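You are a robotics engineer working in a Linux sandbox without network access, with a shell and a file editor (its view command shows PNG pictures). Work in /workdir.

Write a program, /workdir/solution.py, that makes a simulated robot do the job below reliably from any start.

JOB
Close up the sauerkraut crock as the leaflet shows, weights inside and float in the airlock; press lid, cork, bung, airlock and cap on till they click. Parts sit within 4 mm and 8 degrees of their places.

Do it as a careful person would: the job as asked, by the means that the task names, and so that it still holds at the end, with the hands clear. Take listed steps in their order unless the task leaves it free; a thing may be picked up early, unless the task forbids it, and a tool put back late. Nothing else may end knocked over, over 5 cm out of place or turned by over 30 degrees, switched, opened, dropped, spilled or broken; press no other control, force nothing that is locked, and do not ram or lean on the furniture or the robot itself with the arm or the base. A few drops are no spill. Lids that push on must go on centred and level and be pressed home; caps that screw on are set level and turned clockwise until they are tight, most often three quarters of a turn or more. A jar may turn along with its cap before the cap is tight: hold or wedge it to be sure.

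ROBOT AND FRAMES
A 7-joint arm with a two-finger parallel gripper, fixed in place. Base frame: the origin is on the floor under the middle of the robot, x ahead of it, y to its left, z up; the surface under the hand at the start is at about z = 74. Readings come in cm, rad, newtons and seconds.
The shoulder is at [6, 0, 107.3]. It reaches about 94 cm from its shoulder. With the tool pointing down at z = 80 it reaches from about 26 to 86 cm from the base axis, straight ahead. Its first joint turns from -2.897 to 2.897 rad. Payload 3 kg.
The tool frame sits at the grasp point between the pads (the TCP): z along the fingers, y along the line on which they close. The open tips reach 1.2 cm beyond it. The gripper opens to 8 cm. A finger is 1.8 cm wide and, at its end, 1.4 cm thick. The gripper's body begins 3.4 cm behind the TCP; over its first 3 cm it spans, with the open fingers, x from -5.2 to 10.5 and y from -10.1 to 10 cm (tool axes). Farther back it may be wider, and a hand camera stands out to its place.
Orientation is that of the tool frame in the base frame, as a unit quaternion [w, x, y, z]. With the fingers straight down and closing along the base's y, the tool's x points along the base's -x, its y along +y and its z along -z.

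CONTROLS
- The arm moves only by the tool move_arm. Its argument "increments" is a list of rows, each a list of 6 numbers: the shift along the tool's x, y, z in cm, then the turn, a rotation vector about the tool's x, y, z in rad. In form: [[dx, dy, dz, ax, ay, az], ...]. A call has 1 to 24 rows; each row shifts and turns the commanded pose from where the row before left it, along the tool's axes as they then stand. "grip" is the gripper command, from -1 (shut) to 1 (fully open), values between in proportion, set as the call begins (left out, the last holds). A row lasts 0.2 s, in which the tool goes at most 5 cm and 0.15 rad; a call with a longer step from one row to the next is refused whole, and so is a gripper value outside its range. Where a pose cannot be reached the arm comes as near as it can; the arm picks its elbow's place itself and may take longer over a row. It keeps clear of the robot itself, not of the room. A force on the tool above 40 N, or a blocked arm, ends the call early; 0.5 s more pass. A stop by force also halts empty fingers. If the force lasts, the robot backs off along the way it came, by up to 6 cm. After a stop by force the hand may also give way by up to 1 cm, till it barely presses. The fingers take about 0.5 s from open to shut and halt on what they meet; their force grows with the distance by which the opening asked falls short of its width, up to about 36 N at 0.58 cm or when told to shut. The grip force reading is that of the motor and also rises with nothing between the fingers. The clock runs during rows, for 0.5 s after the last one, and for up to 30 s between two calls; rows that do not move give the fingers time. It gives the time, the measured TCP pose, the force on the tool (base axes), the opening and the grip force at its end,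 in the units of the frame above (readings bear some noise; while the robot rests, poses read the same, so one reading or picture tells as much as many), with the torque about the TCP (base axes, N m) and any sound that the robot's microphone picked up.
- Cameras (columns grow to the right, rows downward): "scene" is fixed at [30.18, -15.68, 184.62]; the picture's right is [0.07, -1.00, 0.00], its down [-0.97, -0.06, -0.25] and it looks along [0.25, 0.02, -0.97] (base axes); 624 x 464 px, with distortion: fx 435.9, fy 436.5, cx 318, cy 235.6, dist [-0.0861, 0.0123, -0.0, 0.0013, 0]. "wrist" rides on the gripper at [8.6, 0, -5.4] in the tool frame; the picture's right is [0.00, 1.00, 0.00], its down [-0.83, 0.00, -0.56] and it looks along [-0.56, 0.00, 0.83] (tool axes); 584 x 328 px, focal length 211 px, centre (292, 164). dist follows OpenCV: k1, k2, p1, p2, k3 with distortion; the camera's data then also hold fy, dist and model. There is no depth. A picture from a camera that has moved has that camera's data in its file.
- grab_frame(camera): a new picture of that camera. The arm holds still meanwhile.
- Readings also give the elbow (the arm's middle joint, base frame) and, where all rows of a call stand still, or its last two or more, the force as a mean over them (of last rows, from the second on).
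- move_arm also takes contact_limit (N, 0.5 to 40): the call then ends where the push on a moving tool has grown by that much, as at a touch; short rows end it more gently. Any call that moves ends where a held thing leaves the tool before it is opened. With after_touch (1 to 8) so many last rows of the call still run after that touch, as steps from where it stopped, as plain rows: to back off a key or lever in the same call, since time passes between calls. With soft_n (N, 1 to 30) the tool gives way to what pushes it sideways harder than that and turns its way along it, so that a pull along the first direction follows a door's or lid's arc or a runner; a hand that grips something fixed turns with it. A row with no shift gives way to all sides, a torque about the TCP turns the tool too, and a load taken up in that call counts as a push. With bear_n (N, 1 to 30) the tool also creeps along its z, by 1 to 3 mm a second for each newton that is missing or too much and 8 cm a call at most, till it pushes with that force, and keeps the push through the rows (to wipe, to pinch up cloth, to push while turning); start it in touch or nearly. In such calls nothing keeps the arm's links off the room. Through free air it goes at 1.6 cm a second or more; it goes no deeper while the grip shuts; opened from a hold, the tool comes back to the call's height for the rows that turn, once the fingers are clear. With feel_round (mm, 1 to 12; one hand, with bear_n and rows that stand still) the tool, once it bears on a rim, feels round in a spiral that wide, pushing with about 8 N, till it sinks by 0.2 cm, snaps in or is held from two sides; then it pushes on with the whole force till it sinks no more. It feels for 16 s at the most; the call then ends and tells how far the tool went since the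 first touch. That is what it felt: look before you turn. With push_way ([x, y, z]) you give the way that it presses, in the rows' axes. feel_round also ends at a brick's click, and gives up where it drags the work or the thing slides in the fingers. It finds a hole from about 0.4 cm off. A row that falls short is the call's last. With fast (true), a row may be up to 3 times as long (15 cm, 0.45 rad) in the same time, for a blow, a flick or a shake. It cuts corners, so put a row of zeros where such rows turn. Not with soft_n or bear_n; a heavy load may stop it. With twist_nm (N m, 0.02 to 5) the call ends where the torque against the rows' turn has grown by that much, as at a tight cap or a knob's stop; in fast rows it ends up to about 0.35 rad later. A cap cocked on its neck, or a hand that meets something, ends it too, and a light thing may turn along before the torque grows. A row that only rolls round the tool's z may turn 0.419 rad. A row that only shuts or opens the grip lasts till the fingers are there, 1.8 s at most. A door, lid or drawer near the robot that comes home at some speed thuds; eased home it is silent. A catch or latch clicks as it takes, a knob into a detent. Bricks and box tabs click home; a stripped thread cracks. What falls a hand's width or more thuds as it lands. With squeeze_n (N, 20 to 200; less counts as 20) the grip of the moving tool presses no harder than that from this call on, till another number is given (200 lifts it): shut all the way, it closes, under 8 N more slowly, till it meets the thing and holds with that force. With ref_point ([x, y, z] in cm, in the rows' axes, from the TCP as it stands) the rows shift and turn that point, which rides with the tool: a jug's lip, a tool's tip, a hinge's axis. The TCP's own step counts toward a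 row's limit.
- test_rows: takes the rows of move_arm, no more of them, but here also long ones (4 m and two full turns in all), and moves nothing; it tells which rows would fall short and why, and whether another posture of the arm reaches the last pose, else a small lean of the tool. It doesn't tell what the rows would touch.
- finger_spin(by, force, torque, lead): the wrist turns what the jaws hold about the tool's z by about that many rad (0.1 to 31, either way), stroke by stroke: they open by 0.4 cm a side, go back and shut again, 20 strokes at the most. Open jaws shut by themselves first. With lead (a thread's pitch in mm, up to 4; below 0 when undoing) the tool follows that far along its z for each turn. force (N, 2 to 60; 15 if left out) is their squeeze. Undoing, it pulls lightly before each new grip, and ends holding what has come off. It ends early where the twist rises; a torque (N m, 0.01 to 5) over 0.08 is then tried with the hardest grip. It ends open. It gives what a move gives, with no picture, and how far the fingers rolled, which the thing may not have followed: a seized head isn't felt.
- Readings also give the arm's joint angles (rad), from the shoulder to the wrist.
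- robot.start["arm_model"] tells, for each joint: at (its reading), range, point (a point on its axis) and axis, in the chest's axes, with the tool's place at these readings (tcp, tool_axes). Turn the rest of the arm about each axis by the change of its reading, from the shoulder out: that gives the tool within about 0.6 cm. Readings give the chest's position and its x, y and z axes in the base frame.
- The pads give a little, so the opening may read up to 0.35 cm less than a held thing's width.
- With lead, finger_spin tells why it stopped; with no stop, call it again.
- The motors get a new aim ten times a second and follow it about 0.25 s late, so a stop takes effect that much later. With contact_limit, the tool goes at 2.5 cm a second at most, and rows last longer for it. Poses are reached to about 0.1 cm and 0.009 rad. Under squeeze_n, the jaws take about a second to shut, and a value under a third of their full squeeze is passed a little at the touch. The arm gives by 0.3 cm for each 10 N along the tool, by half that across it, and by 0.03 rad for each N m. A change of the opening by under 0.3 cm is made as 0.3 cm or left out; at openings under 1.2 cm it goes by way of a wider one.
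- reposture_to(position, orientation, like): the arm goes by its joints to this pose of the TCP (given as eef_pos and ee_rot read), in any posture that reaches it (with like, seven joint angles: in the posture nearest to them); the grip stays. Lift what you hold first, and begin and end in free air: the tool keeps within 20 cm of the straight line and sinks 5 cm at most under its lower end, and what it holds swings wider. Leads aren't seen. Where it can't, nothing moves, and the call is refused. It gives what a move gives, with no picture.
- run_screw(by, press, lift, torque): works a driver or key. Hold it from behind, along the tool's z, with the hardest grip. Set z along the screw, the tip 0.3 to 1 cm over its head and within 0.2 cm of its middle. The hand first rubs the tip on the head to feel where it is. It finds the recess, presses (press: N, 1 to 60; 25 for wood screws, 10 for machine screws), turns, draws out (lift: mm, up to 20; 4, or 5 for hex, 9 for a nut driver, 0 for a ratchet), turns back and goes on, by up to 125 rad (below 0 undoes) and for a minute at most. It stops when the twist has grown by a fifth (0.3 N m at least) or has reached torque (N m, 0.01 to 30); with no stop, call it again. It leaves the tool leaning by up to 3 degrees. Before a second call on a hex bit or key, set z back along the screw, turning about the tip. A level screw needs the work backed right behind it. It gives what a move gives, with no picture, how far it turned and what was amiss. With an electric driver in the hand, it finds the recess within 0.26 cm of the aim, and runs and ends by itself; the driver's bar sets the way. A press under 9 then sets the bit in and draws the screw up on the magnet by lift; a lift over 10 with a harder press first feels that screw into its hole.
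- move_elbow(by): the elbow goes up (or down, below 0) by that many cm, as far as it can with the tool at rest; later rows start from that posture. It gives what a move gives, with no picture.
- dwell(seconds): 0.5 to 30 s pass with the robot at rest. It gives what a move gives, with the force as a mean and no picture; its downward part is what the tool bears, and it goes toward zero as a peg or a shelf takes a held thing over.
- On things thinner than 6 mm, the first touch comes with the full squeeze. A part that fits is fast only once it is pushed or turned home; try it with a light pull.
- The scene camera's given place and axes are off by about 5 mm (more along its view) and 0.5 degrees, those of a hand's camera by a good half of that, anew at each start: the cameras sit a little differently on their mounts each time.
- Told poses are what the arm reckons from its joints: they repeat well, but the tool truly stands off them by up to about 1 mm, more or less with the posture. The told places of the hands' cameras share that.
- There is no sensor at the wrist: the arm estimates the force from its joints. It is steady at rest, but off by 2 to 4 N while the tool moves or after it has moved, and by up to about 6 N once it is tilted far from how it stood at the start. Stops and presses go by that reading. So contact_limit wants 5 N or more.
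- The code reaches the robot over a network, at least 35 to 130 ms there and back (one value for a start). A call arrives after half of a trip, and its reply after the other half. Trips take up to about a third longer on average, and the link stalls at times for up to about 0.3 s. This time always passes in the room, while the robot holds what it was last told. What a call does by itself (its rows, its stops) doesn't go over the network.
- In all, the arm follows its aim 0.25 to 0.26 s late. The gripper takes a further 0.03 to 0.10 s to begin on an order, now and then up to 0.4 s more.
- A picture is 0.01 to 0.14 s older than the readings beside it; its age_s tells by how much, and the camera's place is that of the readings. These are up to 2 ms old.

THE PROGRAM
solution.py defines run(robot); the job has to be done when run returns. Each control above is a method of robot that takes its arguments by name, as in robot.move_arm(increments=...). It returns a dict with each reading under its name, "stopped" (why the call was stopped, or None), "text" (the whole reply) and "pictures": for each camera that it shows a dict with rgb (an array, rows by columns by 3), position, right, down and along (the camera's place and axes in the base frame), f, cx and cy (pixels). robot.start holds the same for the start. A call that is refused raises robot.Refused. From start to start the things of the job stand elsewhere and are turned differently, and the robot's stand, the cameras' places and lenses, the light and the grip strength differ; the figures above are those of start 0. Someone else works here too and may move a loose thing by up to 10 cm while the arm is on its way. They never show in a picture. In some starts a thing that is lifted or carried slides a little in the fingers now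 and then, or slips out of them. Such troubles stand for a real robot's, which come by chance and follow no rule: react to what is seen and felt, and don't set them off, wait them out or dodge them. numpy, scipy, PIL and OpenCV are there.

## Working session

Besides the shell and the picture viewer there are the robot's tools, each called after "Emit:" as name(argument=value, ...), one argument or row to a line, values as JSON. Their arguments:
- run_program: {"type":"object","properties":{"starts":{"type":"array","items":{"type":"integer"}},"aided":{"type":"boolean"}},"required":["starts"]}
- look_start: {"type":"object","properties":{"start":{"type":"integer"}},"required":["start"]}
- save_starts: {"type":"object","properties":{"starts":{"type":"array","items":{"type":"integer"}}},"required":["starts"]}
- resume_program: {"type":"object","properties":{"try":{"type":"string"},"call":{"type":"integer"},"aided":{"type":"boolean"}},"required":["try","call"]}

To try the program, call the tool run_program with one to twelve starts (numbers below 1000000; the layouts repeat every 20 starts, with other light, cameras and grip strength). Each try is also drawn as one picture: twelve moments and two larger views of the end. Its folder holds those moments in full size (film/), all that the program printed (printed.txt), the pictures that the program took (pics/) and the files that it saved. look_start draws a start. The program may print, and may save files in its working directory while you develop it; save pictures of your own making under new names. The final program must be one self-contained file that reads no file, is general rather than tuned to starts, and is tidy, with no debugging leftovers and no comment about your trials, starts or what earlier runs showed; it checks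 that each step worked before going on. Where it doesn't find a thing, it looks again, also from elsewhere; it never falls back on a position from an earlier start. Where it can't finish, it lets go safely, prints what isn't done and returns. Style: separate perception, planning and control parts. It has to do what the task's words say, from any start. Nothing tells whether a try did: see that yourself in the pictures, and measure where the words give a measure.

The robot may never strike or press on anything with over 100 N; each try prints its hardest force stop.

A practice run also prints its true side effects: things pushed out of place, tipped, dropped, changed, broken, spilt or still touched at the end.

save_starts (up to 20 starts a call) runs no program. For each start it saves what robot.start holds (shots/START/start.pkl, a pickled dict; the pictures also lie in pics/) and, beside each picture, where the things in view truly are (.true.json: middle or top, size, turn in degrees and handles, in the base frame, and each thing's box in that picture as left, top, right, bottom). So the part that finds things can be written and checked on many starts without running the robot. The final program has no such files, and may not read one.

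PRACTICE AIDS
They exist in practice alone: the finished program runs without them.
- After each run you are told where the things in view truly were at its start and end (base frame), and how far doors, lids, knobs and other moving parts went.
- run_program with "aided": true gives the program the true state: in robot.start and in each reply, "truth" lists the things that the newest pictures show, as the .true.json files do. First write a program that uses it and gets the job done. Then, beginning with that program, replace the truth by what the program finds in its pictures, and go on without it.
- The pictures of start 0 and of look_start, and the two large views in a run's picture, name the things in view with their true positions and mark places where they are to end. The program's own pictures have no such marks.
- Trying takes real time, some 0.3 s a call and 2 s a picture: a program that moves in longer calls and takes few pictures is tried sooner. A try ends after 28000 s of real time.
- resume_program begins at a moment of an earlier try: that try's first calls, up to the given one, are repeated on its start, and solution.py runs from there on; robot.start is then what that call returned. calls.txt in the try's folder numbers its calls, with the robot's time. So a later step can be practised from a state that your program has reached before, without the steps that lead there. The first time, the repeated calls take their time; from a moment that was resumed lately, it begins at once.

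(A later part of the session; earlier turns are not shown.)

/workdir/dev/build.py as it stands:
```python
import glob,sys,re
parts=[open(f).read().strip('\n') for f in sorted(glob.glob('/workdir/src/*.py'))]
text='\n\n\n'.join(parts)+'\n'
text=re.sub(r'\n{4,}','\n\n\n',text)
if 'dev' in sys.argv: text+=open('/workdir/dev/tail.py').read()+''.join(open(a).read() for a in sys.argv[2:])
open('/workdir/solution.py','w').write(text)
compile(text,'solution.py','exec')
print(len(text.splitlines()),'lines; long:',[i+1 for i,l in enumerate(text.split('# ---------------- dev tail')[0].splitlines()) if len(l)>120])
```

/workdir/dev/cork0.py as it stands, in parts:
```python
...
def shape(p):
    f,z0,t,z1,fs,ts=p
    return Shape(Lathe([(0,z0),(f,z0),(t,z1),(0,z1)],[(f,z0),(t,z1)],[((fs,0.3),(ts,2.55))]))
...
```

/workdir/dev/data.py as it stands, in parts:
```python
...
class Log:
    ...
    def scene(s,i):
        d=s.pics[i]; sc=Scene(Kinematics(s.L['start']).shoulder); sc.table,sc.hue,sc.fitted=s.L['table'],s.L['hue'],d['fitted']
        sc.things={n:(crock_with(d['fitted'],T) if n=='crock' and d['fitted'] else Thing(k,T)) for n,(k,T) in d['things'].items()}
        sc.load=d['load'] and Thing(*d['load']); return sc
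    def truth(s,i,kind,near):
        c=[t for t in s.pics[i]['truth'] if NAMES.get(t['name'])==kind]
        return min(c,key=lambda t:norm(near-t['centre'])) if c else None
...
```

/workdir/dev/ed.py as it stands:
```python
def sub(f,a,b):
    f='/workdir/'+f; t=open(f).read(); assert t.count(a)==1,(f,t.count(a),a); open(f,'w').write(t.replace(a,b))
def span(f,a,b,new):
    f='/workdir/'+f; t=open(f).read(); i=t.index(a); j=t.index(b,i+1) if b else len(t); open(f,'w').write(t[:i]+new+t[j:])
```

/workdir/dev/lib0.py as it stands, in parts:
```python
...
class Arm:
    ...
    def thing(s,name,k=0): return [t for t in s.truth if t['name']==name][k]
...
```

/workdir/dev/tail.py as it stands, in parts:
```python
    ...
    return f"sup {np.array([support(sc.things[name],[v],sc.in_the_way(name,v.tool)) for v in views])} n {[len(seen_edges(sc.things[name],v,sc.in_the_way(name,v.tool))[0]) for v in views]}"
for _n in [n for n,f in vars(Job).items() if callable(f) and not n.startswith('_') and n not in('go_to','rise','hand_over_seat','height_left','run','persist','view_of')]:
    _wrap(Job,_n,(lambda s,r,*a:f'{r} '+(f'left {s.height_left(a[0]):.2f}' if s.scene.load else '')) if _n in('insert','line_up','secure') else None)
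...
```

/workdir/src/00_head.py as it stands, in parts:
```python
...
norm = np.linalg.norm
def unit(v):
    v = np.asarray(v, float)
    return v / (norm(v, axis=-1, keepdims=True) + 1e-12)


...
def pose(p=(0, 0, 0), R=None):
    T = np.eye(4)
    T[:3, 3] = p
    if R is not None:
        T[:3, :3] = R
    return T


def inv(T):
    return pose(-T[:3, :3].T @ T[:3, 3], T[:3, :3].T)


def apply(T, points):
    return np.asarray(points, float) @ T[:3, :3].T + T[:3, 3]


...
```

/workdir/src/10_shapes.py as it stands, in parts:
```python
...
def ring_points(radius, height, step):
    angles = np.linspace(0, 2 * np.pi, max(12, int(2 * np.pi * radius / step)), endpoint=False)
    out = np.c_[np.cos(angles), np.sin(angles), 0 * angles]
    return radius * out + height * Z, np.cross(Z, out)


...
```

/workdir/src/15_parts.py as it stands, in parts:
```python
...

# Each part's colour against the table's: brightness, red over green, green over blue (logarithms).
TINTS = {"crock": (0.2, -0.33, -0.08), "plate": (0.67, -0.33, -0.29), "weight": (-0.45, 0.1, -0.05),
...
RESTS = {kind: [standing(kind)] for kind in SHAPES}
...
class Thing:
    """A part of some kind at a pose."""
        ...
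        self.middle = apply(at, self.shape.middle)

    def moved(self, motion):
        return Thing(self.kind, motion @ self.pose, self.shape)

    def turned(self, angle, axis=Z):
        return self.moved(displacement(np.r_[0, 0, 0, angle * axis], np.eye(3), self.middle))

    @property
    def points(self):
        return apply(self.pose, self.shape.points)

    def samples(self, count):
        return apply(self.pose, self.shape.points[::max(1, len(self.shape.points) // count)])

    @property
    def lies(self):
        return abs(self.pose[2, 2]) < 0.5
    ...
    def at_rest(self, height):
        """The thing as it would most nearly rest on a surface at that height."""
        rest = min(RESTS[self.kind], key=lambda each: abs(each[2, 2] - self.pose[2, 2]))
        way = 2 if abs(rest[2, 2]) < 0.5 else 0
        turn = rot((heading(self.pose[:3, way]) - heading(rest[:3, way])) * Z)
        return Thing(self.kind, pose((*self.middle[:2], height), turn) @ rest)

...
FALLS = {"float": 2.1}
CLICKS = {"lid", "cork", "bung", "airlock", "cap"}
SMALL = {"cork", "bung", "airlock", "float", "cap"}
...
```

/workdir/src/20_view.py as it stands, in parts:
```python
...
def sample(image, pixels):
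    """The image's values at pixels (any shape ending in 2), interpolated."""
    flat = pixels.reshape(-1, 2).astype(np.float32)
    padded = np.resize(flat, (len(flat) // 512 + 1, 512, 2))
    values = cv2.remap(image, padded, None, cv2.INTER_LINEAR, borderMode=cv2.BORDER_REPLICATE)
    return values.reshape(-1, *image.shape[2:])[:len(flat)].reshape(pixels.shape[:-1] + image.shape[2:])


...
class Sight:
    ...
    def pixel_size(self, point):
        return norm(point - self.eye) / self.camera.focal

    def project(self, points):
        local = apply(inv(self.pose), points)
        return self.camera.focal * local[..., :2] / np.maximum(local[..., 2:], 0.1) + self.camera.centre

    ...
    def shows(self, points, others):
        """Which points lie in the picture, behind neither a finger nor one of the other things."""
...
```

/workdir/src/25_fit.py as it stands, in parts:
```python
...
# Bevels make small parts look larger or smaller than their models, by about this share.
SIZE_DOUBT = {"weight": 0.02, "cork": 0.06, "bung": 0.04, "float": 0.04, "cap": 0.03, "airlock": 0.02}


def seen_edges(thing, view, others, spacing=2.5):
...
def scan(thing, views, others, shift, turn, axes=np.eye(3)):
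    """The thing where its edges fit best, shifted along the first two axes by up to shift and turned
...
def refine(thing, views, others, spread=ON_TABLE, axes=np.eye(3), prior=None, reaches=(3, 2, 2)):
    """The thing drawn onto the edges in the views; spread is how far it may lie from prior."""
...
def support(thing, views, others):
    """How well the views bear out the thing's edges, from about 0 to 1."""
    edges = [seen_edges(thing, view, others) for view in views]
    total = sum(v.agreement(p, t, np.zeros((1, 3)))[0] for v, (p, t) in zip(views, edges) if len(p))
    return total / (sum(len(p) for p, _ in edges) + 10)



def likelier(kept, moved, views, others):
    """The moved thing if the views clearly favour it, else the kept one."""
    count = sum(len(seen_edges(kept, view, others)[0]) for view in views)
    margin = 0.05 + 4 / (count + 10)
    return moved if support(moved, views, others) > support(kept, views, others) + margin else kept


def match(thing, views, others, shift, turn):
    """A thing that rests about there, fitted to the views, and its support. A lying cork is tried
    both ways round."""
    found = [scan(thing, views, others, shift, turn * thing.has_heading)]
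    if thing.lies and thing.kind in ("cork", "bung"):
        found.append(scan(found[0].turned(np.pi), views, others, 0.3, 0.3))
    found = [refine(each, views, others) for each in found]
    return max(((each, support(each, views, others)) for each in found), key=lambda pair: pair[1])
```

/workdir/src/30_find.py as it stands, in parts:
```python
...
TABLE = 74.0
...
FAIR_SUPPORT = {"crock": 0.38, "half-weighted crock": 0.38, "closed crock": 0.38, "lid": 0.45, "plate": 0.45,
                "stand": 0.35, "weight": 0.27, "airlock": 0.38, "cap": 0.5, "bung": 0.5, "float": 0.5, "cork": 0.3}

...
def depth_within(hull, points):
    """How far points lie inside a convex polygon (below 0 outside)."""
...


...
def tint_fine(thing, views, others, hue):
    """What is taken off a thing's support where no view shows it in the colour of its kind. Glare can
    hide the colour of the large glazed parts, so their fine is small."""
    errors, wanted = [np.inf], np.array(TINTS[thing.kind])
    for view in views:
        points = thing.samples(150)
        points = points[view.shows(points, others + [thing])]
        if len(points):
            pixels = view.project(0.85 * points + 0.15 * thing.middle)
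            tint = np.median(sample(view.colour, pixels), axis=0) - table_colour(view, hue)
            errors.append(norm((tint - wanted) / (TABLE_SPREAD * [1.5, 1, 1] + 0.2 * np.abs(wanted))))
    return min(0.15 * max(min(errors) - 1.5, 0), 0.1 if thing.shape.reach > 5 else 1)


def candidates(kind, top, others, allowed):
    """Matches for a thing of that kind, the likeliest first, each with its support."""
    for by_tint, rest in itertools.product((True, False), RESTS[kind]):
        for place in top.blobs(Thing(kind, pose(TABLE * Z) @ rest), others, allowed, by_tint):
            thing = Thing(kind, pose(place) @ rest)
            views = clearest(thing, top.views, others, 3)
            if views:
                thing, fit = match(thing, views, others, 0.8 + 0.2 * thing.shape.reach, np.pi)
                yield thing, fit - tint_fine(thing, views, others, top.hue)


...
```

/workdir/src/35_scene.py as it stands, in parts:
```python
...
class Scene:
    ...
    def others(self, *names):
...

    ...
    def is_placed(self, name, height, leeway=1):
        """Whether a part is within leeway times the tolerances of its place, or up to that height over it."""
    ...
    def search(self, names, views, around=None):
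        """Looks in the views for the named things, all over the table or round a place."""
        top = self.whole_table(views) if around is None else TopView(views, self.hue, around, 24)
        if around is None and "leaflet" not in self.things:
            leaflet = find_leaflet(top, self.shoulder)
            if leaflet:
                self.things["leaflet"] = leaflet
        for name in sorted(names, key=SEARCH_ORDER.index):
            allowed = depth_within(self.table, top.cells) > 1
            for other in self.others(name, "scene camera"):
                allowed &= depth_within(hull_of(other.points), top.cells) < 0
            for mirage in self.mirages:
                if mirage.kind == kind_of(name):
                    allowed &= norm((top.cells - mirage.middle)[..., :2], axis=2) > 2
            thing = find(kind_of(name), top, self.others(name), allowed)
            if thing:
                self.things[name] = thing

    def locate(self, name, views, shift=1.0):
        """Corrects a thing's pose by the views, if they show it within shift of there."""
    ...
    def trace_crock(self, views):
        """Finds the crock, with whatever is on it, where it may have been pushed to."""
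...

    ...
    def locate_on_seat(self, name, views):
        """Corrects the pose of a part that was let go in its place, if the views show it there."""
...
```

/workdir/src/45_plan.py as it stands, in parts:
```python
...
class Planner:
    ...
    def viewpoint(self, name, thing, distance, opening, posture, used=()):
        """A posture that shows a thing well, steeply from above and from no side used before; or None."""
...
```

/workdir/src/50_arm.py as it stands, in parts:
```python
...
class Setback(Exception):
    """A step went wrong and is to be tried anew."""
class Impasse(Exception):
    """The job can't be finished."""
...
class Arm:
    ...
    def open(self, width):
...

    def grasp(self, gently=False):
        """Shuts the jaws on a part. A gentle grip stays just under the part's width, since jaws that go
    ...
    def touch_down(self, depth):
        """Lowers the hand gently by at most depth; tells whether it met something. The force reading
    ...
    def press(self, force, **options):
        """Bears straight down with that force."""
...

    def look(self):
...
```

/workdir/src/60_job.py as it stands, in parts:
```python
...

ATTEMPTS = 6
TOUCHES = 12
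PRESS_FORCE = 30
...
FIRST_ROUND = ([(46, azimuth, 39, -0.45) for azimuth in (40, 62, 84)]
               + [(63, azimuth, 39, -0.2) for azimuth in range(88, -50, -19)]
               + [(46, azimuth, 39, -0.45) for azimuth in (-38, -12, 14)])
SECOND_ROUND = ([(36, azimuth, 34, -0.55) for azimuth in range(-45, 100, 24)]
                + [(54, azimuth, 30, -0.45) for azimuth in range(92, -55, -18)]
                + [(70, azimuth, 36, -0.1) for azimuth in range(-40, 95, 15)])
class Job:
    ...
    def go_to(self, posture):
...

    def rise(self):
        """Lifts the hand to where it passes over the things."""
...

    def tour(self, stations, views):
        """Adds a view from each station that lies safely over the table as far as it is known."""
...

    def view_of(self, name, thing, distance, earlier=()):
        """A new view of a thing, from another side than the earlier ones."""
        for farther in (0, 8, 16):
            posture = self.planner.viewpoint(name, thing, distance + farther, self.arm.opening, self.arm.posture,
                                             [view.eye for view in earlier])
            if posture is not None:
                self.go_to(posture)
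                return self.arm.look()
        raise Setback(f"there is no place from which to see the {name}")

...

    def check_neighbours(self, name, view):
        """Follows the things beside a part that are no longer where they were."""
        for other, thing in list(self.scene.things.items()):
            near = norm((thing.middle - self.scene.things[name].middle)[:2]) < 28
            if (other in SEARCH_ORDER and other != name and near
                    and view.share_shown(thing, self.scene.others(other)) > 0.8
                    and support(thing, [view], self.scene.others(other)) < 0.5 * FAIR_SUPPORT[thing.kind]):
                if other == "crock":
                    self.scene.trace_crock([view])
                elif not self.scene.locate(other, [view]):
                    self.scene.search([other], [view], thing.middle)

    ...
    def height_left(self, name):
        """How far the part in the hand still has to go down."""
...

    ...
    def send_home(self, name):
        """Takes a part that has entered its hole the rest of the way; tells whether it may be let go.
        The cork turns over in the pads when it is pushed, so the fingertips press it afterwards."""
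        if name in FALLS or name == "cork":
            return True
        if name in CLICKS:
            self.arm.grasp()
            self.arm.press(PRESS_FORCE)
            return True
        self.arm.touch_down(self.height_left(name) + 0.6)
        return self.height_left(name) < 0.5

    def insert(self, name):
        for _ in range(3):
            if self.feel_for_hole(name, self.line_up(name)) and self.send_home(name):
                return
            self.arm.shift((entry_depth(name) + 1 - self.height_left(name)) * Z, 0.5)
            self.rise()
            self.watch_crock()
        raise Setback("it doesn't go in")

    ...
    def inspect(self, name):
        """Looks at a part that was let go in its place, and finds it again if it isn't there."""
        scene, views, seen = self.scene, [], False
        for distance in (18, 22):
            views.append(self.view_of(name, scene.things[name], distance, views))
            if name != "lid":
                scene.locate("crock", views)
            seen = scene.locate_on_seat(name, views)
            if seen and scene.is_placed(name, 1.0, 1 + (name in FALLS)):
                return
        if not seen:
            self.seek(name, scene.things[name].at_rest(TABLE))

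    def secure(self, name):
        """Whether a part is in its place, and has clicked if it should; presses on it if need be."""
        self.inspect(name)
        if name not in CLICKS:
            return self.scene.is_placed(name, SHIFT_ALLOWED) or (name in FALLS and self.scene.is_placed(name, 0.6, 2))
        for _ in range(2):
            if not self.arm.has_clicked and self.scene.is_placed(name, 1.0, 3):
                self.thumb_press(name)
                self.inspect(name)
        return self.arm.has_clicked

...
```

View /workdir/view/t.png

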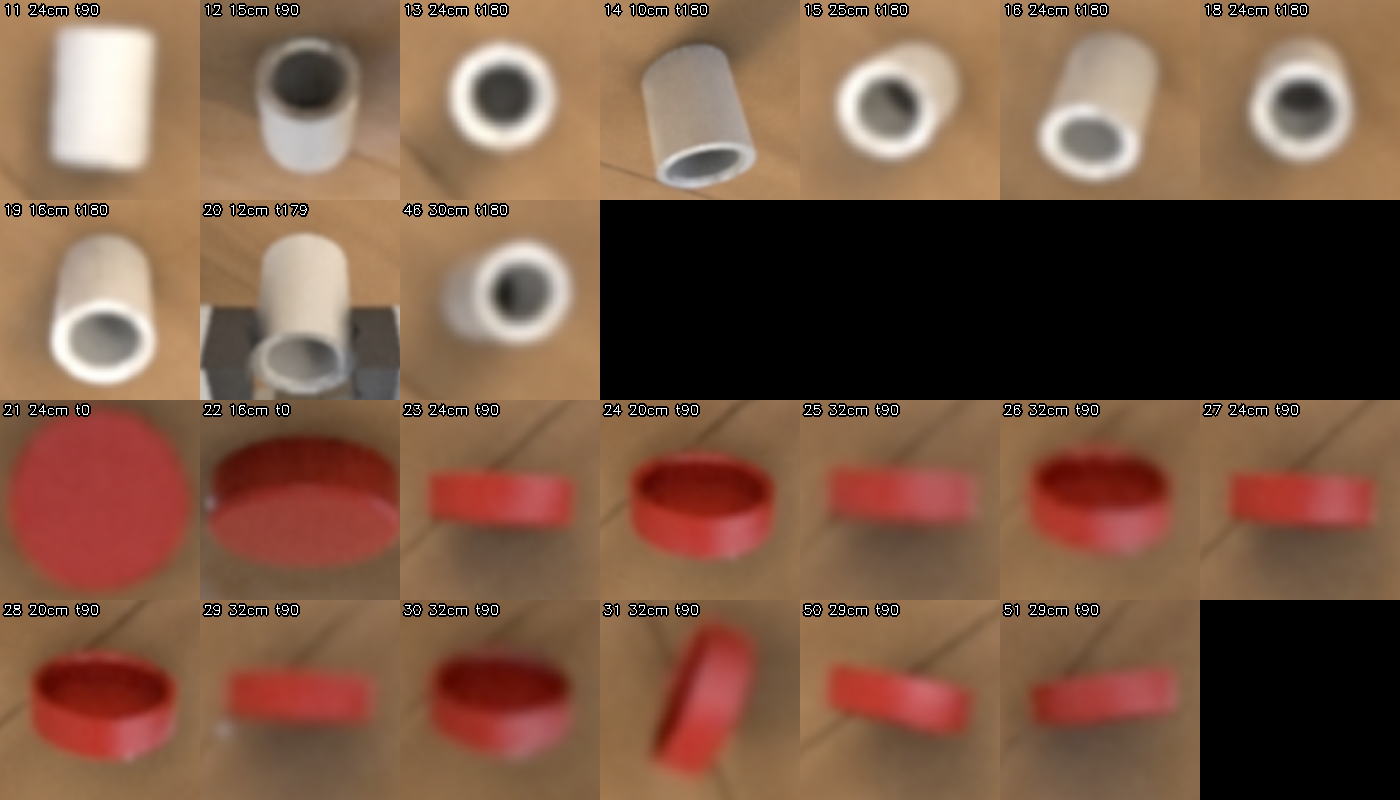

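```bash
cd /workdir; cat > /tmp/ed1.py <<'EOF'
import sys; sys.path.insert(0,'dev')
from ed import sub, span
f='src/25_fit.py'
span(f,'''def match(thing, views''','''zzzz''','''''') if False else None
s=open(f).read()
s=s[:s.index('def match(thing')]+'''def mouth_shade(thing, view, others, height):
    """How much darker a cup's end face at that height is inside its wall than on it; None if it isn't seen."""
    bore, radius = MOUTHS[thing.kind]
    centre, outward = apply(thing.pose, height * Z), thing.pose[:3, 2] * (1 if height else -1)
    wall, inside = (apply(thing.pose, ring_points(r, height, r / 5)[0]) for r in ((bore + radius) / 2, bore - 0.25))
    shown = view.shows(wall, others)
    if unit(view.eye - centre) @ outward < 0.35 or view.pixel_size(centre) > 0.16 or shown.mean() < 0.7:
        return None
    wall, inside = (np.log(sample(view.rgb, view.project(ring[shown]))[:, 0]) for ring in (wall, inside))
    return np.percentile(wall - inside, 70)


def right_way_round(thing, views, others):
    """A cup as it is or end for end, as the newest view of one of its ends has it."""
    for view, height in itertools.product(reversed(views), (0.0, thing.shape.height)):
        shade = mouth_shade(thing, view, others, height)
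        if shade is not None:
            return thing if (shade > OPEN_SHADE) == (height == 0) else thing.end_for_end()
    return thing


def match(thing, views, others, shift, turn):
    """A thing that rests about there, fitted to the views, and its support. Small parts are tried both
    ways round."""
    found = refine(scan(thing, views, others, shift, turn * thing.has_heading), views, others)
    if thing.kind in MOUTHS:
        found = right_way_round(found, views, others)
    elif thing.kind in SMALL:
        guess, leeway = (found, 0.3) if thing.lies else (thing, shift)
        other = refine(scan(guess.end_for_end(), views, others, leeway, 0.3 * thing.lies), views, others)
        found = max(found, other, key=lambda each: support(each, views, others))
    return found, support(found, views, others)
'''
s=s.replace('''"cap": 0.03, "airlock": 0.02}
''','''"cap": 0.03, "airlock": 0.02}
OPEN_SHADE = 0.1  # a cup's open end is darker inside than this
''')
open(f,'w').write(s)
f='src/15_parts.py'
sub(f,'''    @property
    def points(self):''','''    def end_for_end(self):
        return self.turned(np.pi, Z if self.lies else X)

    @property
    def points(self):''')
sub(f,'''# Each part's colour against''','''# The cups that are open at the foot: their inner and outer radius.
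MOUTHS = {"cap": (1.87, 2.15), "float": (0.78, 1.1)}

# Each part's colour against''')
f='src/30_find.py'
sub(f,'''        points = thing.samples(150)
        points = points[view.shows(points, others + [thing])]
''','''        points = thing.samples(150)
        local = apply(inv(thing.pose), points)
        in_mouth = (local[:, 2] < 0.01) & (norm(local[:, :2], axis=1) < MOUTHS.get(thing.kind, (0,))[0])
        points = points[view.shows(points, others + [thing]) & ~in_mouth]
''')
sub(f,'''itertools.product((True, False), RESTS[kind]):''','''itertools.product((True, False), RESTS[kind][:2]):''')
sub(f,'''"cap": 0.5, "bung": 0.5, "float": 0.5''','''"cap": 0.42, "bung": 0.45, "float": 0.45''')
EOF
python /tmp/ed1.py; cd dev; grep -n "def ring_points" -A6 ../src/10_shapes.py; cat > m1.py <<'EOF'
from data import *
res={}
for path in sorted(glob.glob('/workdir/runs/02[123]*')):
    L=Log(path)
    for i,d in enumerate(L.pics):
        for kind in MOUTHS:
            if kind not in d['things']: continue
            th=Thing(*d['things'][kind]); t=L.truth(i,kind,th.middle)
            if not t or norm(th.middle-t['centre'])>0.4 or t['centre'][2]>80: continue
            v=L.view(i)
            if v.pixel_size(th.middle)>0.16: continue
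            sc=L.scene(i); th=refine(th,[v],sc.others(kind))
            for h in (0,th.shape.height):
                s=mouth_shade(th,v,sc.others(kind),h)
                if s is not None: res.setdefault((kind,t['tilt']//60),[]).append((round(float(s),2),round(norm(th.middle-v.eye))))
for k,v in res.items(): print(k,len(v),sorted(v)[:4],sorted(v)[-6:])
EOF
python m1.py
```

```text
32:def ring_points(radius, height, step):
33-    angles = np.linspace(0, 2 * np.pi, max(12, int(2 * np.pi * radius / step)), endpoint=False)
34-    out = np.c_[np.cos(angles), np.sin(angles), 0 * angles]
35-    return radius * out + height * Z, np.cross(Z, out)
36-
37-
38-def joined(pairs):
('float', 0) 58 [(-0.11, 34), (-0.07, 33), (-0.05, 27), (-0.04, 24)] [(0.02, 29), (0.02, 29), (0.02, 33), (0.02, 33), (0.03, 29), (0.05, 16)]
('cap', 0) 26 [(-0.13, 24), (-0.11, 28), (-0.11, 29), (-0.1, 27)] [(-0.05, 32), (-0.04, 15), (-0.03, 16), (-0.03, 17), (-0.03, 20), (-0.02, 14)]
('cap', 3) 8 [(0.15, 24), (0.17, 24), (0.18, 24), (0.23, 24)] [(0.18, 24), (0.23, 24), (0.6, 14), (0.63, 14), (0.67, 14), (0.68, 14)]
('float', 1) 1 [(0.88, 15)] [(0.88, 15)]
('float', 3) 3 [(0.75, 16), (1.0, 30), (1.2, 24)] [(0.75, 16), (1.0, 30), (1.2, 24)]
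('cap', 1) 2 [(0.18, 20), (0.24, 20)] [(0.18, 20), (0.24, 20)]
```

```bash
cd /workdir; cat > /tmp/ed1.py <<'EOF'
import sys; sys.path.insert(0,'dev')
from ed import sub, span
f='src/25_fit.py'
span(f,'''    elif thing.kind in SMALL:''','''    return found, support(found''','''    elif thing.kind in SMALL and thing.lies:
        other = refine(scan(found.end_for_end(), views, others, 0.3, 0.3), views, others)
        found = max(found, other, key=lambda each: support(each, views, others))
    elif thing.kind in SMALL:
        other = refine(scan(thing.end_for_end(), views, others, shift, 0), views, others)
        found = likelier(found, other, views, others)
''')
f='src/35_scene.py'
sub(f,'''            allowed = depth_within(self.table, top.cells) > 1
''','''            allowed = (depth_within(self.table, top.cells) > 1) & (norm(top.cells - self.shoulder, axis=2) < 108)
''')
f='src/60_job.py'
sub(f,'ATTEMPTS = 6','ATTEMPTS = 10')
span(f,'''    def view_of(self''','''    def check_neighbours''','''    def views_of(self, name, thing, distances):
        """Looks at a thing from one side after another, and yields the views so far."""
        views = []
        for distance in distances:
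            postures = (self.planner.viewpoint(name, thing, distance + farther, self.arm.opening, self.arm.posture,
                                               [view.eye for view in views]) for farther in (0, 8, 16))
            posture = next((each for each in postures if each is not None), None)
            if posture is not None:
                self.go_to(posture)
                views.append(self.arm.look())
                yield views

    def watch_crock(self):
        for views in self.views_of("crock", self.scene.things["crock"], (20, 30, 34, 38)):
            if self.scene.locate("crock", views[-1:]) or (len(views) > 1 and self.scene.trace_crock(views[-1:])):
                return
        raise Setback("the crock is not to be seen")

    def seek(self, name, last_seen):
        """Finds a part again: round where it was last seen, then all over the table."""
        self.scene.things.pop(name, None)
        views = []
        for views in self.views_of(name, last_seen, (32, 32, 32) if last_seen else ()):
            self.scene.search([name], views, last_seen.middle)
            if name in self.scene.things:
                return
        for stations in (FIRST_ROUND, SECOND_ROUND):
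            self.rise()
            self.scene.search([name], self.tour(stations, views))
            if name in self.scene.things:
                return
        raise Impasse(f"the {name} is nowhere to be seen")

    def watch(self, name):
        """A close view that bears out a part's pose, and those of the things round it."""
        doubted = []
        for _ in range(5):
            if name not in self.scene.things:
                self.seek(name, None)
            thing = self.scene.things[name]
            for views in self.views_of(name, thing, (24, 20)):
                if self.scene.locate(name, views[-1:]):
                    self.check_neighbours(name, views[-1])
                    return views[-1]
            if any(norm(thing.middle - earlier.middle) < 2 for earlier in doubted):
                self.scene.mirages.append(thing)
            doubted.append(thing)
            self.seek(name, thing)
        raise Setback("it is not where it seemed to be")

''')
span(f,'''        if name in FALLS or name == "cork":''','''    def insert(self''','''        if name in CLICKS:
            if name != "cork":
                self.arm.grasp()
                self.arm.press(PRESS_FORCE)
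            return True
        self.arm.touch_down(self.height_left(name) + (0.0 if name in FALLS else 0.6))
        return self.height_left(name) < 0.5

''')
span(f,'''        scene, views, seen = self.scene, [], False''','''    def secure(self''','''        scene, seen = self.scene, False
        for views in self.views_of(name, scene.things[name], (18, 22)):
            if name != "lid":
                scene.locate("crock", views)
            seen = scene.locate_on_seat(name, views)
            if seen and scene.is_placed(name, 1.0, 1 + (name in FALLS)):
                return
        if not seen and not self.arm.has_clicked:
            self.seek(name, scene.things[name].at_rest(TABLE))

''')
sub('dev/tail.py',"'persist','view_of')","'persist','views_of')")
EOF
python /tmp/ed1.py; python dev/build.py dev dev/e4.py
```

```text
2091 lines; long: []
```

Emit:
run_program(
  starts=[3],
  aided=true,
)

```text
start 3: the program ran to its end; ended at 433 s after 276 calls; force stops 0; side effects: none; picture: runs/024_start3/film.png
truly, at the start (base frame, cm): sauerkraut crock middle [64.9, -4.7, 80.0], turned -103.0 degrees; cabbage plate middle [45.2, -16.3, 76.1], turned -35.0 degrees; crock weight middle [71.2, -40.2, 75.6], turned 173.0 degrees; crock weight middle [72.3, -27.9, 75.6], turned -82.0 degrees; airlock float middle [51.2, 9.8, 75.5], turned -71.0 degrees; crock lid middle [66.6, 14.5, 75.8], turned -98.0 degrees; cork middle [47.8, 20.2, 74.9], turned -163.0 degrees; rubber bung middle [88.5, 20.1, 75.5], turned -149.0 degrees; airlock middle [55.6, 31.9, 75.8], turned -16.0 degrees; airlock cap middle [74.1, 42.1, 74.6], turned -132.0 degrees; airlock stand middle [72.0, 31.0, 75.3], turned -90.0 degrees
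truly, at the end (base frame, cm): sauerkraut crock middle [64.9, -4.7, 80.0], turned -103.0 degrees; cabbage plate middle [45.2, -16.3, 76.1], turned -35.0 degrees; crock weight middle [71.2, -40.2, 75.6], turned 173.0 degrees; crock weight middle [72.3, -27.9, 75.6], turned -82.0 degrees; airlock float middle [48.7, 4.6, 75.5], turned -71.0 degrees; crock lid middle [66.6, 14.5, 75.8], turned -98.0 degrees; cork middle [39.9, 24.7, 74.9], turned 36.0 degrees; rubber bung middle [46.3, -36.3, 75.2], turned 58.0 degrees; airlock middle [52.9, 27.0, 75.8], turned 134.0 degrees; airlock cap middle [43.7, 42.8, 74.6], turned -5.0 degrees; airlock stand middle [72.0, 31.0, 75.3], turned -90.0 degrees
float the fingers missed it
calls 276 pics 34 clock 433.1
```

```bash
cd /workdir; dev/tr 024 29 | grep -v "direct_pick\|TOUCH\|let_go\|> recover\|> lay_down" | cut -c1-120 | head -60
```

```text
31 < locate float True err [-0.04 -0.04 0. ] tilt 0.0/0 yaw 0/-71.0 sup [0.67] n [24]
31 > park float
31 > take float
41 !! Setback the fingers missed it
41 !! Setback the fingers missed it
46 < locate cap True err [0.06 -0.04 0.05] tilt 0.0/0 yaw -0/-132.0 sup [0.8] n [47]
46 > park cap
46 > take cap
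68 LYING cap
71 < locate cap False err [-1.56 -2.65 1.55] tilt 90.0/180 yaw 45/-5.0 sup [0.11] n [64]
74 < locate cap False err [-1.56 -2.65 1.55] tilt 90.0/180 yaw 45/-5.0 sup [-0.05] n [95]
74 > seek cap
77 < search 
 cap err [-0.17 -0.11 0.05] tilt 180.0/180 yaw 0/-5.0
80 < locate cap True err [-0.12 -0.01 0.05] tilt 180.0/180 yaw 0/-5.0 sup [0.84] n [78]
80 plan None
85 < locate bung True err [0.08 0. -0.05] tilt 0.0/0 yaw -0/-149.0 sup [0.74] n [40]
85 > park bung
85 > take bung
107 LYING bung
110 < locate bung True err [0.03 0.06 0. ] tilt 86.0/87 yaw -44/58.0 sup [0.66] n [73]
110 plan None
114 < locate cork True err [-0.09 -0.01 0.03] tilt 85.0/85 yaw 15/-163.0 sup [0.6] n [46]
114 < locate float False err [2.46 5.16 0. ] tilt 180.0/0 yaw 180/-71.0 sup [-0.] n [54]
114 < search 
 float err [-0.08 -0.07 0. ] tilt 0.0/0 yaw -0/-71.0
114 plan 7.128998310317241
114 > take cork
143 ONHEAD cork
146 < locate cork True err [-0.16 0.02 0.04] tilt 180.0/180 yaw -150/33.0 sup [0.62] n [37]
146 > park cork
146 > take cork
154 < locate cork True err [-0.16 0.03 0.04] tilt 180.0/180 yaw -150/33.0 sup [0.62 0.48] n [37, 68]
173 < locate cork True err [-0.11 0. 0.03] tilt 85.0/85 yaw -150/-43.0 sup [0.53] n [46]
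173 > take cork
179 < locate cork True err [-0.09 0.06 0.03] tilt 85.0/85 yaw -152/-43.0 sup [0.48 0.49] n [46, 66]
186 FETCHED cork
188 < follow_load None held [-2.19 0.01 1.34] err [-0.22 0.02 0.04] tilt 82.7/84 yaw -147/-44.0 sup 0.64
201 < locate airlock True err [0.06 0.07 0. ] tilt 90.0/90 yaw 74/-16.0 sup [0.62] n [104]
201 plan 0.3221616698511219
201 > take airlock
223 ONHEAD airlock
226 < locate airlock True err [-0.06 -0.06 0. ] tilt 180.0/180 yaw -150/23.0 sup [0.59] n [71]
226 > park airlock
226 > take airlock
231 < locate airlock True err [-0. 0. 0.] tilt 180.0/180 yaw -150/23.0 sup [0.58 0.7 ] n [71, 201]
254 < locate airlock True err [-0.06 -0.1 0. ] tilt 90.0/90 yaw -149/120.0 sup [0.61] n [104]
254 > take airlock
260 < locate airlock True err [-0.11 0. 0. ] tilt 90.0/90 yaw -151/120.0 sup [0.57 0.71] n [105, 138]
267 FETCHED airlock
269 < follow_load None held [-5.59 0.04 2.02] err [-0.2 0.06 0.07] tilt 89.6/90 yaw -107/121.0 sup 0.62
```

```bash
cd /workdir; python dev/build.py dev
```

```text
2052 lines; long: []
```

Emit:
run_program(
  starts=[0,1,4,6,7,8,9,10,11,12],
  aided=true,
)

```text
start 0: the program ran to its end; ended at 580 s after 394 calls; force stops 0; side effects: none; picture: runs/025_start0/film.png
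truly, at the start (base frame, cm): sauerkraut crock middle [44.9, -11.8, 80.0], turned -174.0 degrees; cabbage plate middle [66.7, -22.7, 76.1], turned -179.0 degrees; crock weight middle [53.0, -42.1, 75.6], turned 24.0 degrees; crock weight middle [84.9, -1.8, 75.6], turned -61.0 degrees; airlock float middle [63.8, 32.9, 75.5], turned 179.0 degrees; crock lid middle [66.4, 7.0, 75.8], turned -91.0 degrees; cork middle [78.4, 15.8, 74.9], turned -17.0 degrees; rubber bung middle [54.0, 11.8, 75.5], turned 134.0 degrees; airlock middle [91.8, 13.9, 75.8], turned 124.0 degrees; airlock cap middle [44.5, 10.3, 74.6], turned 118.0 degrees; airlock stand middle [72.0, 26.0, 75.3], turned -90.0 degrees
truly, at the end (base frame, cm): sauerkraut crock middle [44.9, -11.8, 80.0], turned -174.0 degrees; crock lid middle [44.9, -11.8, 87.0], turned -136.0 degrees; cork middle [41.3, -15.2, 88.4], turned -86.0 degrees; airlock cap middle [44.9, -11.8, 96.3], turned 86.0 degrees
The crock is closed.
calls 394 pics 69 clock 579.4

start 1: the program ran to its end; ended at 586 s after 304 calls; force stops 0; side effects: none; picture: runs/025_start1/film.png
truly, at the start (base frame, cm): sauerkraut crock middle [46.3, 53.5, 80.0], turned -45.0 degrees; cabbage plate middle [40.7, 34.9, 76.1], turned 125.0 degrees; crock weight middle [65.3, 22.3, 75.6], turned -64.0 degrees; crock weight middle [63.4, 43.6, 75.6], turned -67.0 degrees; airlock float middle [14.7, 45.1, 75.5], turned 94.0 degrees; crock lid middle [27.5, 47.5, 75.8], turned 135.0 degrees; cork middle [1.8, 69.2, 74.9], turned -88.0 degrees; rubber bung middle [3.9, 57.4, 75.5], turned 133.0 degrees; airlock middle [58.3, 71.1, 75.8], turned 32.0 degrees; airlock cap middle [11.0, 83.9, 74.6],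 turned -19.0 degrees; airlock stand middle [25.5, 83.4, 75.3], turned -45.0 degrees
truly, at the end (base frame, cm): sauerkraut crock middle [46.3, 53.5, 80.0], turned -45.0 degrees; airlock float middle [14.7, 45.1, 75.5], turned 94.0 degrees; crock lid middle [46.3, 53.5, 87.0], turned 165.0 degrees; cork middle [41.6, 54.8, 88.4], turned 132.0 degrees; rubber bung middle [46.3, 53.5, 88.8], turned 57.0 degrees; airlock middle [58.3, 71.1, 75.8], turned 32.0 degrees; airlock cap middle [11.0, 83.9, 74.6], turned -19.0 degrees; airlock stand middle [25.5, 83.4, 75.3], turned -45.0 degrees; leaflet middle [84.3, 55.9, 87.3], turned -46.0 degrees
The airlock: the hand can't get at it.
The airlock: the hand can't get at it.
The airlock: the hand can't get at it.
The airlock: the hand can't get at it.
The airlock: the hand can't get at it.
The airlock: the hand can't get at it.
The airlock: the hand can't get at it.
The airlock: the hand can't get at it.
The airlock: the hand can't get at it.
The airlock: the hand can't get at it.
Stopped: the airlock could not be fitted. Not fitted: airlock, float, cap.
calls 304 pics 56 clock 585.7

start 4: the program ran to its end; ended at 670 s after 462 calls; force stops 1, the hardest at 40 N; side effects: none; picture: runs/025_start4/film.png
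truly, at the start (base frame, cm): sauerkraut crock middle [53.4, 1.2, 80.0], turned 7.0 degrees; cabbage plate middle [53.7, -17.5, 76.1], turned -118.0 degrees; crock weight middle [65.8, -36.9, 75.6], turned 174.0 degrees; crock weight middle [74.1, -11.7, 75.6], turned -114.0 degrees; airlock float middle [76.1, 9.6, 75.5], turned -93.0 degrees; crock lid middle [63.9, 27.1, 75.8], turned -89.0 degrees; cork middle [67.8, 9.8, 74.9], turned 23.0 degrees; rubber bung middle [44.0, 40.8, 75.5], turned -19.0 degrees; airlock middle [42.9, 15.2, 75.8], turned -178.0 degrees; airlock cap middle [59.0, 48.4, 74.6], turned -179.0 degrees; airlock stand middle [72.0, 41.0, 75.3], turned -90.0 degrees
truly, at the end (base frame, cm): sauerkraut crock middle [53.4, 1.2, 80.0], turned 7.0 degrees; crock lid middle [53.4, 1.2, 87.0], turned -120.0 degrees; cork middle [51.0, -3.1, 88.4], turned -105.0 degrees; airlock middle [53.4, 1.2, 92.5], turned 128.0 degrees; airlock cap middle [53.4, 1.2, 96.3], turned 133.0 degrees
The plate: it slipped out of the fingers.
The airlock: it slipped out of the fingers.
The crock is closed.
calls 462 pics 77 clock 670.3

start 6: the program ran to its end; ended at 598 s after 411 calls; force stops 0; side effects: none; picture: runs/025_start6/film.png
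truly, at the start (base frame, cm): sauerkraut crock middle [55.4, 39.1, 80.0], turned -40.0 degrees; cabbage plate middle [62.5, 13.1, 76.1], turned -29.0 degrees; crock weight middle [90.0, 11.3, 75.6], turned -128.0 degrees; crock weight middle [83.3, 28.7, 75.6], turned -97.0 degrees; airlock float middle [47.7, 53.4, 75.5], turned -53.0 degrees; crock lid middle [11.1, 55.8, 75.8], turned -88.0 degrees; cork middle [46.7, 59.3, 74.9], turned 74.0 degrees; rubber bung middle [30.6, 47.5, 75.5], turned -21.0 degrees; airlock middle [38.8, 56.4, 75.8], turned 74.0 degrees; airlock cap middle [31.7, 65.7, 74.6], turned 34.0 degrees
truly, at the end (base frame, cm): sauerkraut crock middle [55.4, 39.2, 80.0], turned -40.0 degrees; crock lid middle [55.4, 39.2, 87.0], turned -135.0 degrees; cork middle [51.9, 35.7, 88.4], turned 171.0 degrees; rubber bung middle [55.4, 39.2, 88.8], turned -50.0 degrees; airlock middle [55.4, 39.2, 92.5], turned -53.0 degrees; airlock cap middle [55.4, 39.2, 96.3], turned 6.0 degrees
The float: it has moved.
The crock is closed.
calls 411 pics 75 clock 597.8

start 7: the program ran to its end; ended at 542 s after 375 calls; force stops 0; side effects: none; picture: runs/025_start7/film.png
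truly, at the start (base frame, cm): sauerkraut crock middle [70.4, 10.7, 80.0], turned 89.0 degrees; cabbage plate middle [47.9, -11.6, 76.1], turned 96.0 degrees; crock weight middle [56.9, -34.8, 75.6], turned -61.0 degrees; crock weight middle [72.5, -14.8, 75.6], turned -129.0 degrees; airlock float middle [53.5, 43.4, 75.5], turned -61.0 degrees; crock lid middle [44.6, 22.0, 75.8], turned 102.0 degrees; cork middle [49.5, 0.7, 74.9], turned -46.0 degrees; rubber bung middle [63.7, 38.1, 75.5], turned -122.0 degrees; airlock middle [74.3, 42.6, 78.0], turned 84.0 degrees; airlock cap middle [74.7, 24.2, 74.6], turned 113.0 degrees
truly, at the end (base frame, cm): sauerkraut crock middle [70.4, 10.7, 80.0], turned 89.0 degrees; crock lid middle [70.4, 10.7, 87.0], turned 119.0 degrees; cork middle [68.0, 14.9, 88.4], turned 165.0 degrees; rubber bung middle [70.4, 10.7, 88.8], turned -137.0 degrees; airlock middle [70.4, 10.7, 92.5], turned 55.0 degrees; airlock cap middle [70.4, 10.7, 96.3], turned 97.0 degrees; airlock stand middle [76.9, 38.6, 75.3], turned -63.0 degrees
The lid: it has moved.
The crock is closed.
calls 375 pics 67 clock 541.6

start 8: the program ran to its end; ended at 622 s after 426 calls; force stops 0; side effects: none; picture: runs/025_start8/film.png
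truly, at the start (base frame, cm): sauerkraut crock middle [71.2, -8.3, 80.0], turned 11.0 degrees; cabbage plate middle [67.9, -33.1, 76.1], turned 156.0 degrees; crock weight middle [54.0, -53.1, 75.6], turned -14.0 degrees; crock weight middle [48.7, -15.4, 75.6], turned 96.0 degrees; airlock float middle [58.9, -7.4, 75.5], turned 76.0 degrees; crock lid middle [65.9, 11.5, 75.8], turned -99.0 degrees; cork middle [56.4, 28.8, 74.9], turned -1.0 degrees; rubber bung middle [35.7, 15.9, 75.5], turned -165.0 degrees; airlock middle [49.1, 16.1, 75.8], turned 20.0 degrees; airlock cap middle [40.6, 0.8, 74.6], turned 42.0 degrees
truly, at the end (base frame, cm): crock lid middle [71.2, -8.3, 87.0], turned -120.0 degrees; cork middle [68.8, -12.6, 88.4], turned 30.0 degrees; airlock cap middle [71.2, -8.3, 96.3], turned 26.0 degrees; leaflet middle [93.0, -33.1, 87.3], turned -86.0 degrees
The first weight: it slipped out of the fingers.
The second weight: the fingers missed it.
The cork: it slipped out of the fingers.
The crock is closed.
calls 426 pics 75 clock 622.1

start 9: the program ran to its end; ended at 562 s after 397 calls; force stops 0; side effects: none; picture: runs/025_start9/film.png
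truly, at the start (base frame, cm): sauerkraut crock middle [59.9, -6.8, 80.0], turned -99.0 degrees; cabbage plate middle [52.9, -29.0, 76.1], turned -98.0 degrees; crock weight middle [67.5, -50.5, 75.6], turned 115.0 degrees; crock weight middle [71.6, -25.8, 75.6], turned -169.0 degrees; airlock float middle [75.2, -4.9, 75.5], turned 116.0 degrees; crock lid middle [55.4, 16.5, 75.8], turned -47.0 degrees; cork middle [70.7, 18.7, 74.9], turned -55.0 degrees; rubber bung middle [84.1, 17.2, 75.5], turned -38.0 degrees; airlock middle [42.2, 35.6, 75.8], turned 146.0 degrees; airlock cap middle [75.6, 10.0, 74.6], turned -124.0 degrees
truly, at the end (base frame, cm): sauerkraut crock middle [59.9, -6.8, 80.0], turned -99.0 degrees; crock lid middle [59.9, -6.8, 87.0], turned -119.0 degrees; cork middle [57.5, -11.1, 88.4], turned -74.0 degrees; rubber bung middle [59.9, -6.8, 88.8], turned -82.0 degrees; airlock middle [59.9, -6.8, 92.5], turned 148.0 degrees; airlock cap middle [59.9, -6.8, 96.3], turned -138.0 degrees; leaflet middle [91.0, -18.2, 87.3], turned -87.0 degrees
The plate: it slipped out of the fingers.
The lid: it has moved.
The crock is closed.
calls 397 pics 72 clock 561.8

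start 10: the program ran to its end; ended at 571 s after 387 calls; force stops 0; side effects: none; picture: runs/025_start10/film.png
truly, at the start (base frame, cm): sauerkraut crock middle [58.9, 30.4, 80.0], turned 96.0 degrees; cabbage plate middle [71.0, 11.7, 76.1], turned -45.0 degrees; crock weight middle [83.3, 4.9, 75.6], turned -130.0 degrees; crock weight middle [82.3, 25.7, 75.6], turned -37.0 degrees; airlock float middle [49.3, 66.8, 75.5], turned 149.0 degrees; crock lid middle [66.3, 54.2, 75.8], turned 150.0 degrees; cork middle [34.8, 46.1, 74.9], turned 93.0 degrees; rubber bung middle [36.9, 56.7, 75.5], turned 23.0 degrees; airlock middle [44.6, 39.0, 75.8], turned -132.0 degrees; airlock cap middle [41.0, 63.2, 74.6], turned -47.0 degrees; airlock stand middle [49.2, 45.8, 75.3], turned -70.0 degrees
truly, at the end (base frame, cm): sauerkraut crock middle [58.9, 30.4, 80.0], turned 96.0 degrees; crock lid middle [58.9, 30.4, 87.0], turned 148.0 degrees; cork middle [54.7, 33.0, 88.4], turned 149.0 degrees; airlock cap middle [58.9, 30.4, 96.3], turned -78.0 degrees; airlock stand middle [49.2, 45.8, 75.3], turned -70.0 degrees
The crock is closed.
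calls 387 pics 68 clock 570.5

start 11: the program ran to its end; ended at 531 s after 331 calls; force stops 0; side effects: none; picture: runs/025_start11/film.png
truly, at the start (base frame, cm): sauerkraut crock middle [67.5, -2.7, 80.0], turned 4.0 degrees; cabbage plate middle [46.8, -24.8, 76.1], turned -46.0 degrees; crock weight middle [71.6, -45.0, 75.6], turned 143.0 degrees; crock weight middle [73.3, -22.4, 75.6], turned 43.0 degrees; airlock float middle [60.6, 8.9, 75.5], turned -63.0 degrees; crock lid middle [74.8, 18.9, 75.8], turned -24.0 degrees; cork middle [46.8, 8.9, 74.9], turned 62.0 degrees; rubber bung middle [67.1, 50.6, 75.5], turned 57.0 degrees; airlock middle [89.3, 26.1, 75.8], turned 0.0 degrees; airlock cap middle [52.6, 27.4, 74.6], turned -75.0 degrees
truly, at the end (base frame, cm): sauerkraut crock middle [67.5, -2.7, 80.0], turned 4.0 degrees; airlock float middle [60.6, 8.9, 75.5], turned -63.0 degrees; crock lid middle [67.5, -2.7, 87.0], turned -118.0 degrees; cork middle [65.2, -7.0, 88.4], turned -173.0 degrees; rubber bung middle [84.1, 45.1, 75.2], turned 63.0 degrees; airlock middle [41.4, 39.9, 75.8], turned 155.0 degrees; airlock cap middle [52.6, 27.4, 74.6], turned -75.0 degrees; airlock stand middle [72.0, 36.0, 75.3], turned -90.0 degrees
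The first weight: the fingers missed it.
The bung: it slipped out of the fingers.
The bung: the hand can't get at it.
The bung: the hand can't get at it.
The bung: the hand can't get at it.
The bung: the hand can't get at it.
The bung: the hand can't get at it.
The bung: the hand can't get at it.
The bung: the hand can't get at it.
The bung: the hand can't get at it.
The bung: the hand can't get at it.
Stopped: the bung could not be fitted. Not fitted: bung, airlock, float, cap.
calls 331 pics 60 clock 530.7

start 12: the program ran to its end; ended at 645 s after 443 calls; force stops 0; side effects: none; picture: runs/025_start12/film.png
truly, at the start (base frame, cm): sauerkraut crock middle [58.2, 7.2, 80.0], turned 87.0 degrees; cabbage plate middle [55.8, -12.6, 76.1], turned -134.0 degrees; crock weight middle [70.0, -27.8, 75.6], turned -1.0 degrees; crock weight middle [72.3, -2.1, 75.6], turned -95.0 degrees; airlock float middle [84.2, 11.1, 75.5], turned -142.0 degrees; crock lid middle [47.5, 31.1, 75.8], turned -100.0 degrees; cork middle [53.5, 47.1, 74.9], turned 3.0 degrees; rubber bung middle [58.6, 45.6, 75.5], turned -108.0 degrees; airlock middle [64.6, 20.3, 75.8], turned 77.0 degrees; airlock cap middle [91.1, 23.2, 74.6], turned 39.0 degrees
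truly, at the end (base frame, cm): sauerkraut crock middle [58.2, 7.2, 80.0], turned 87.0 degrees; crock lid middle [58.2, 7.2, 87.0], turned -120.0 degrees; cork middle [55.8, 2.9, 88.4], turned -76.0 degrees; airlock cap middle [58.2, 7.2, 96.3], turned -111.0 degrees; airlock stand middle [72.0, 41.0, 75.3], turned -90.0 degrees
The lid: it has moved.
The crock is closed.
calls 443 pics 73 clock 645.4
```

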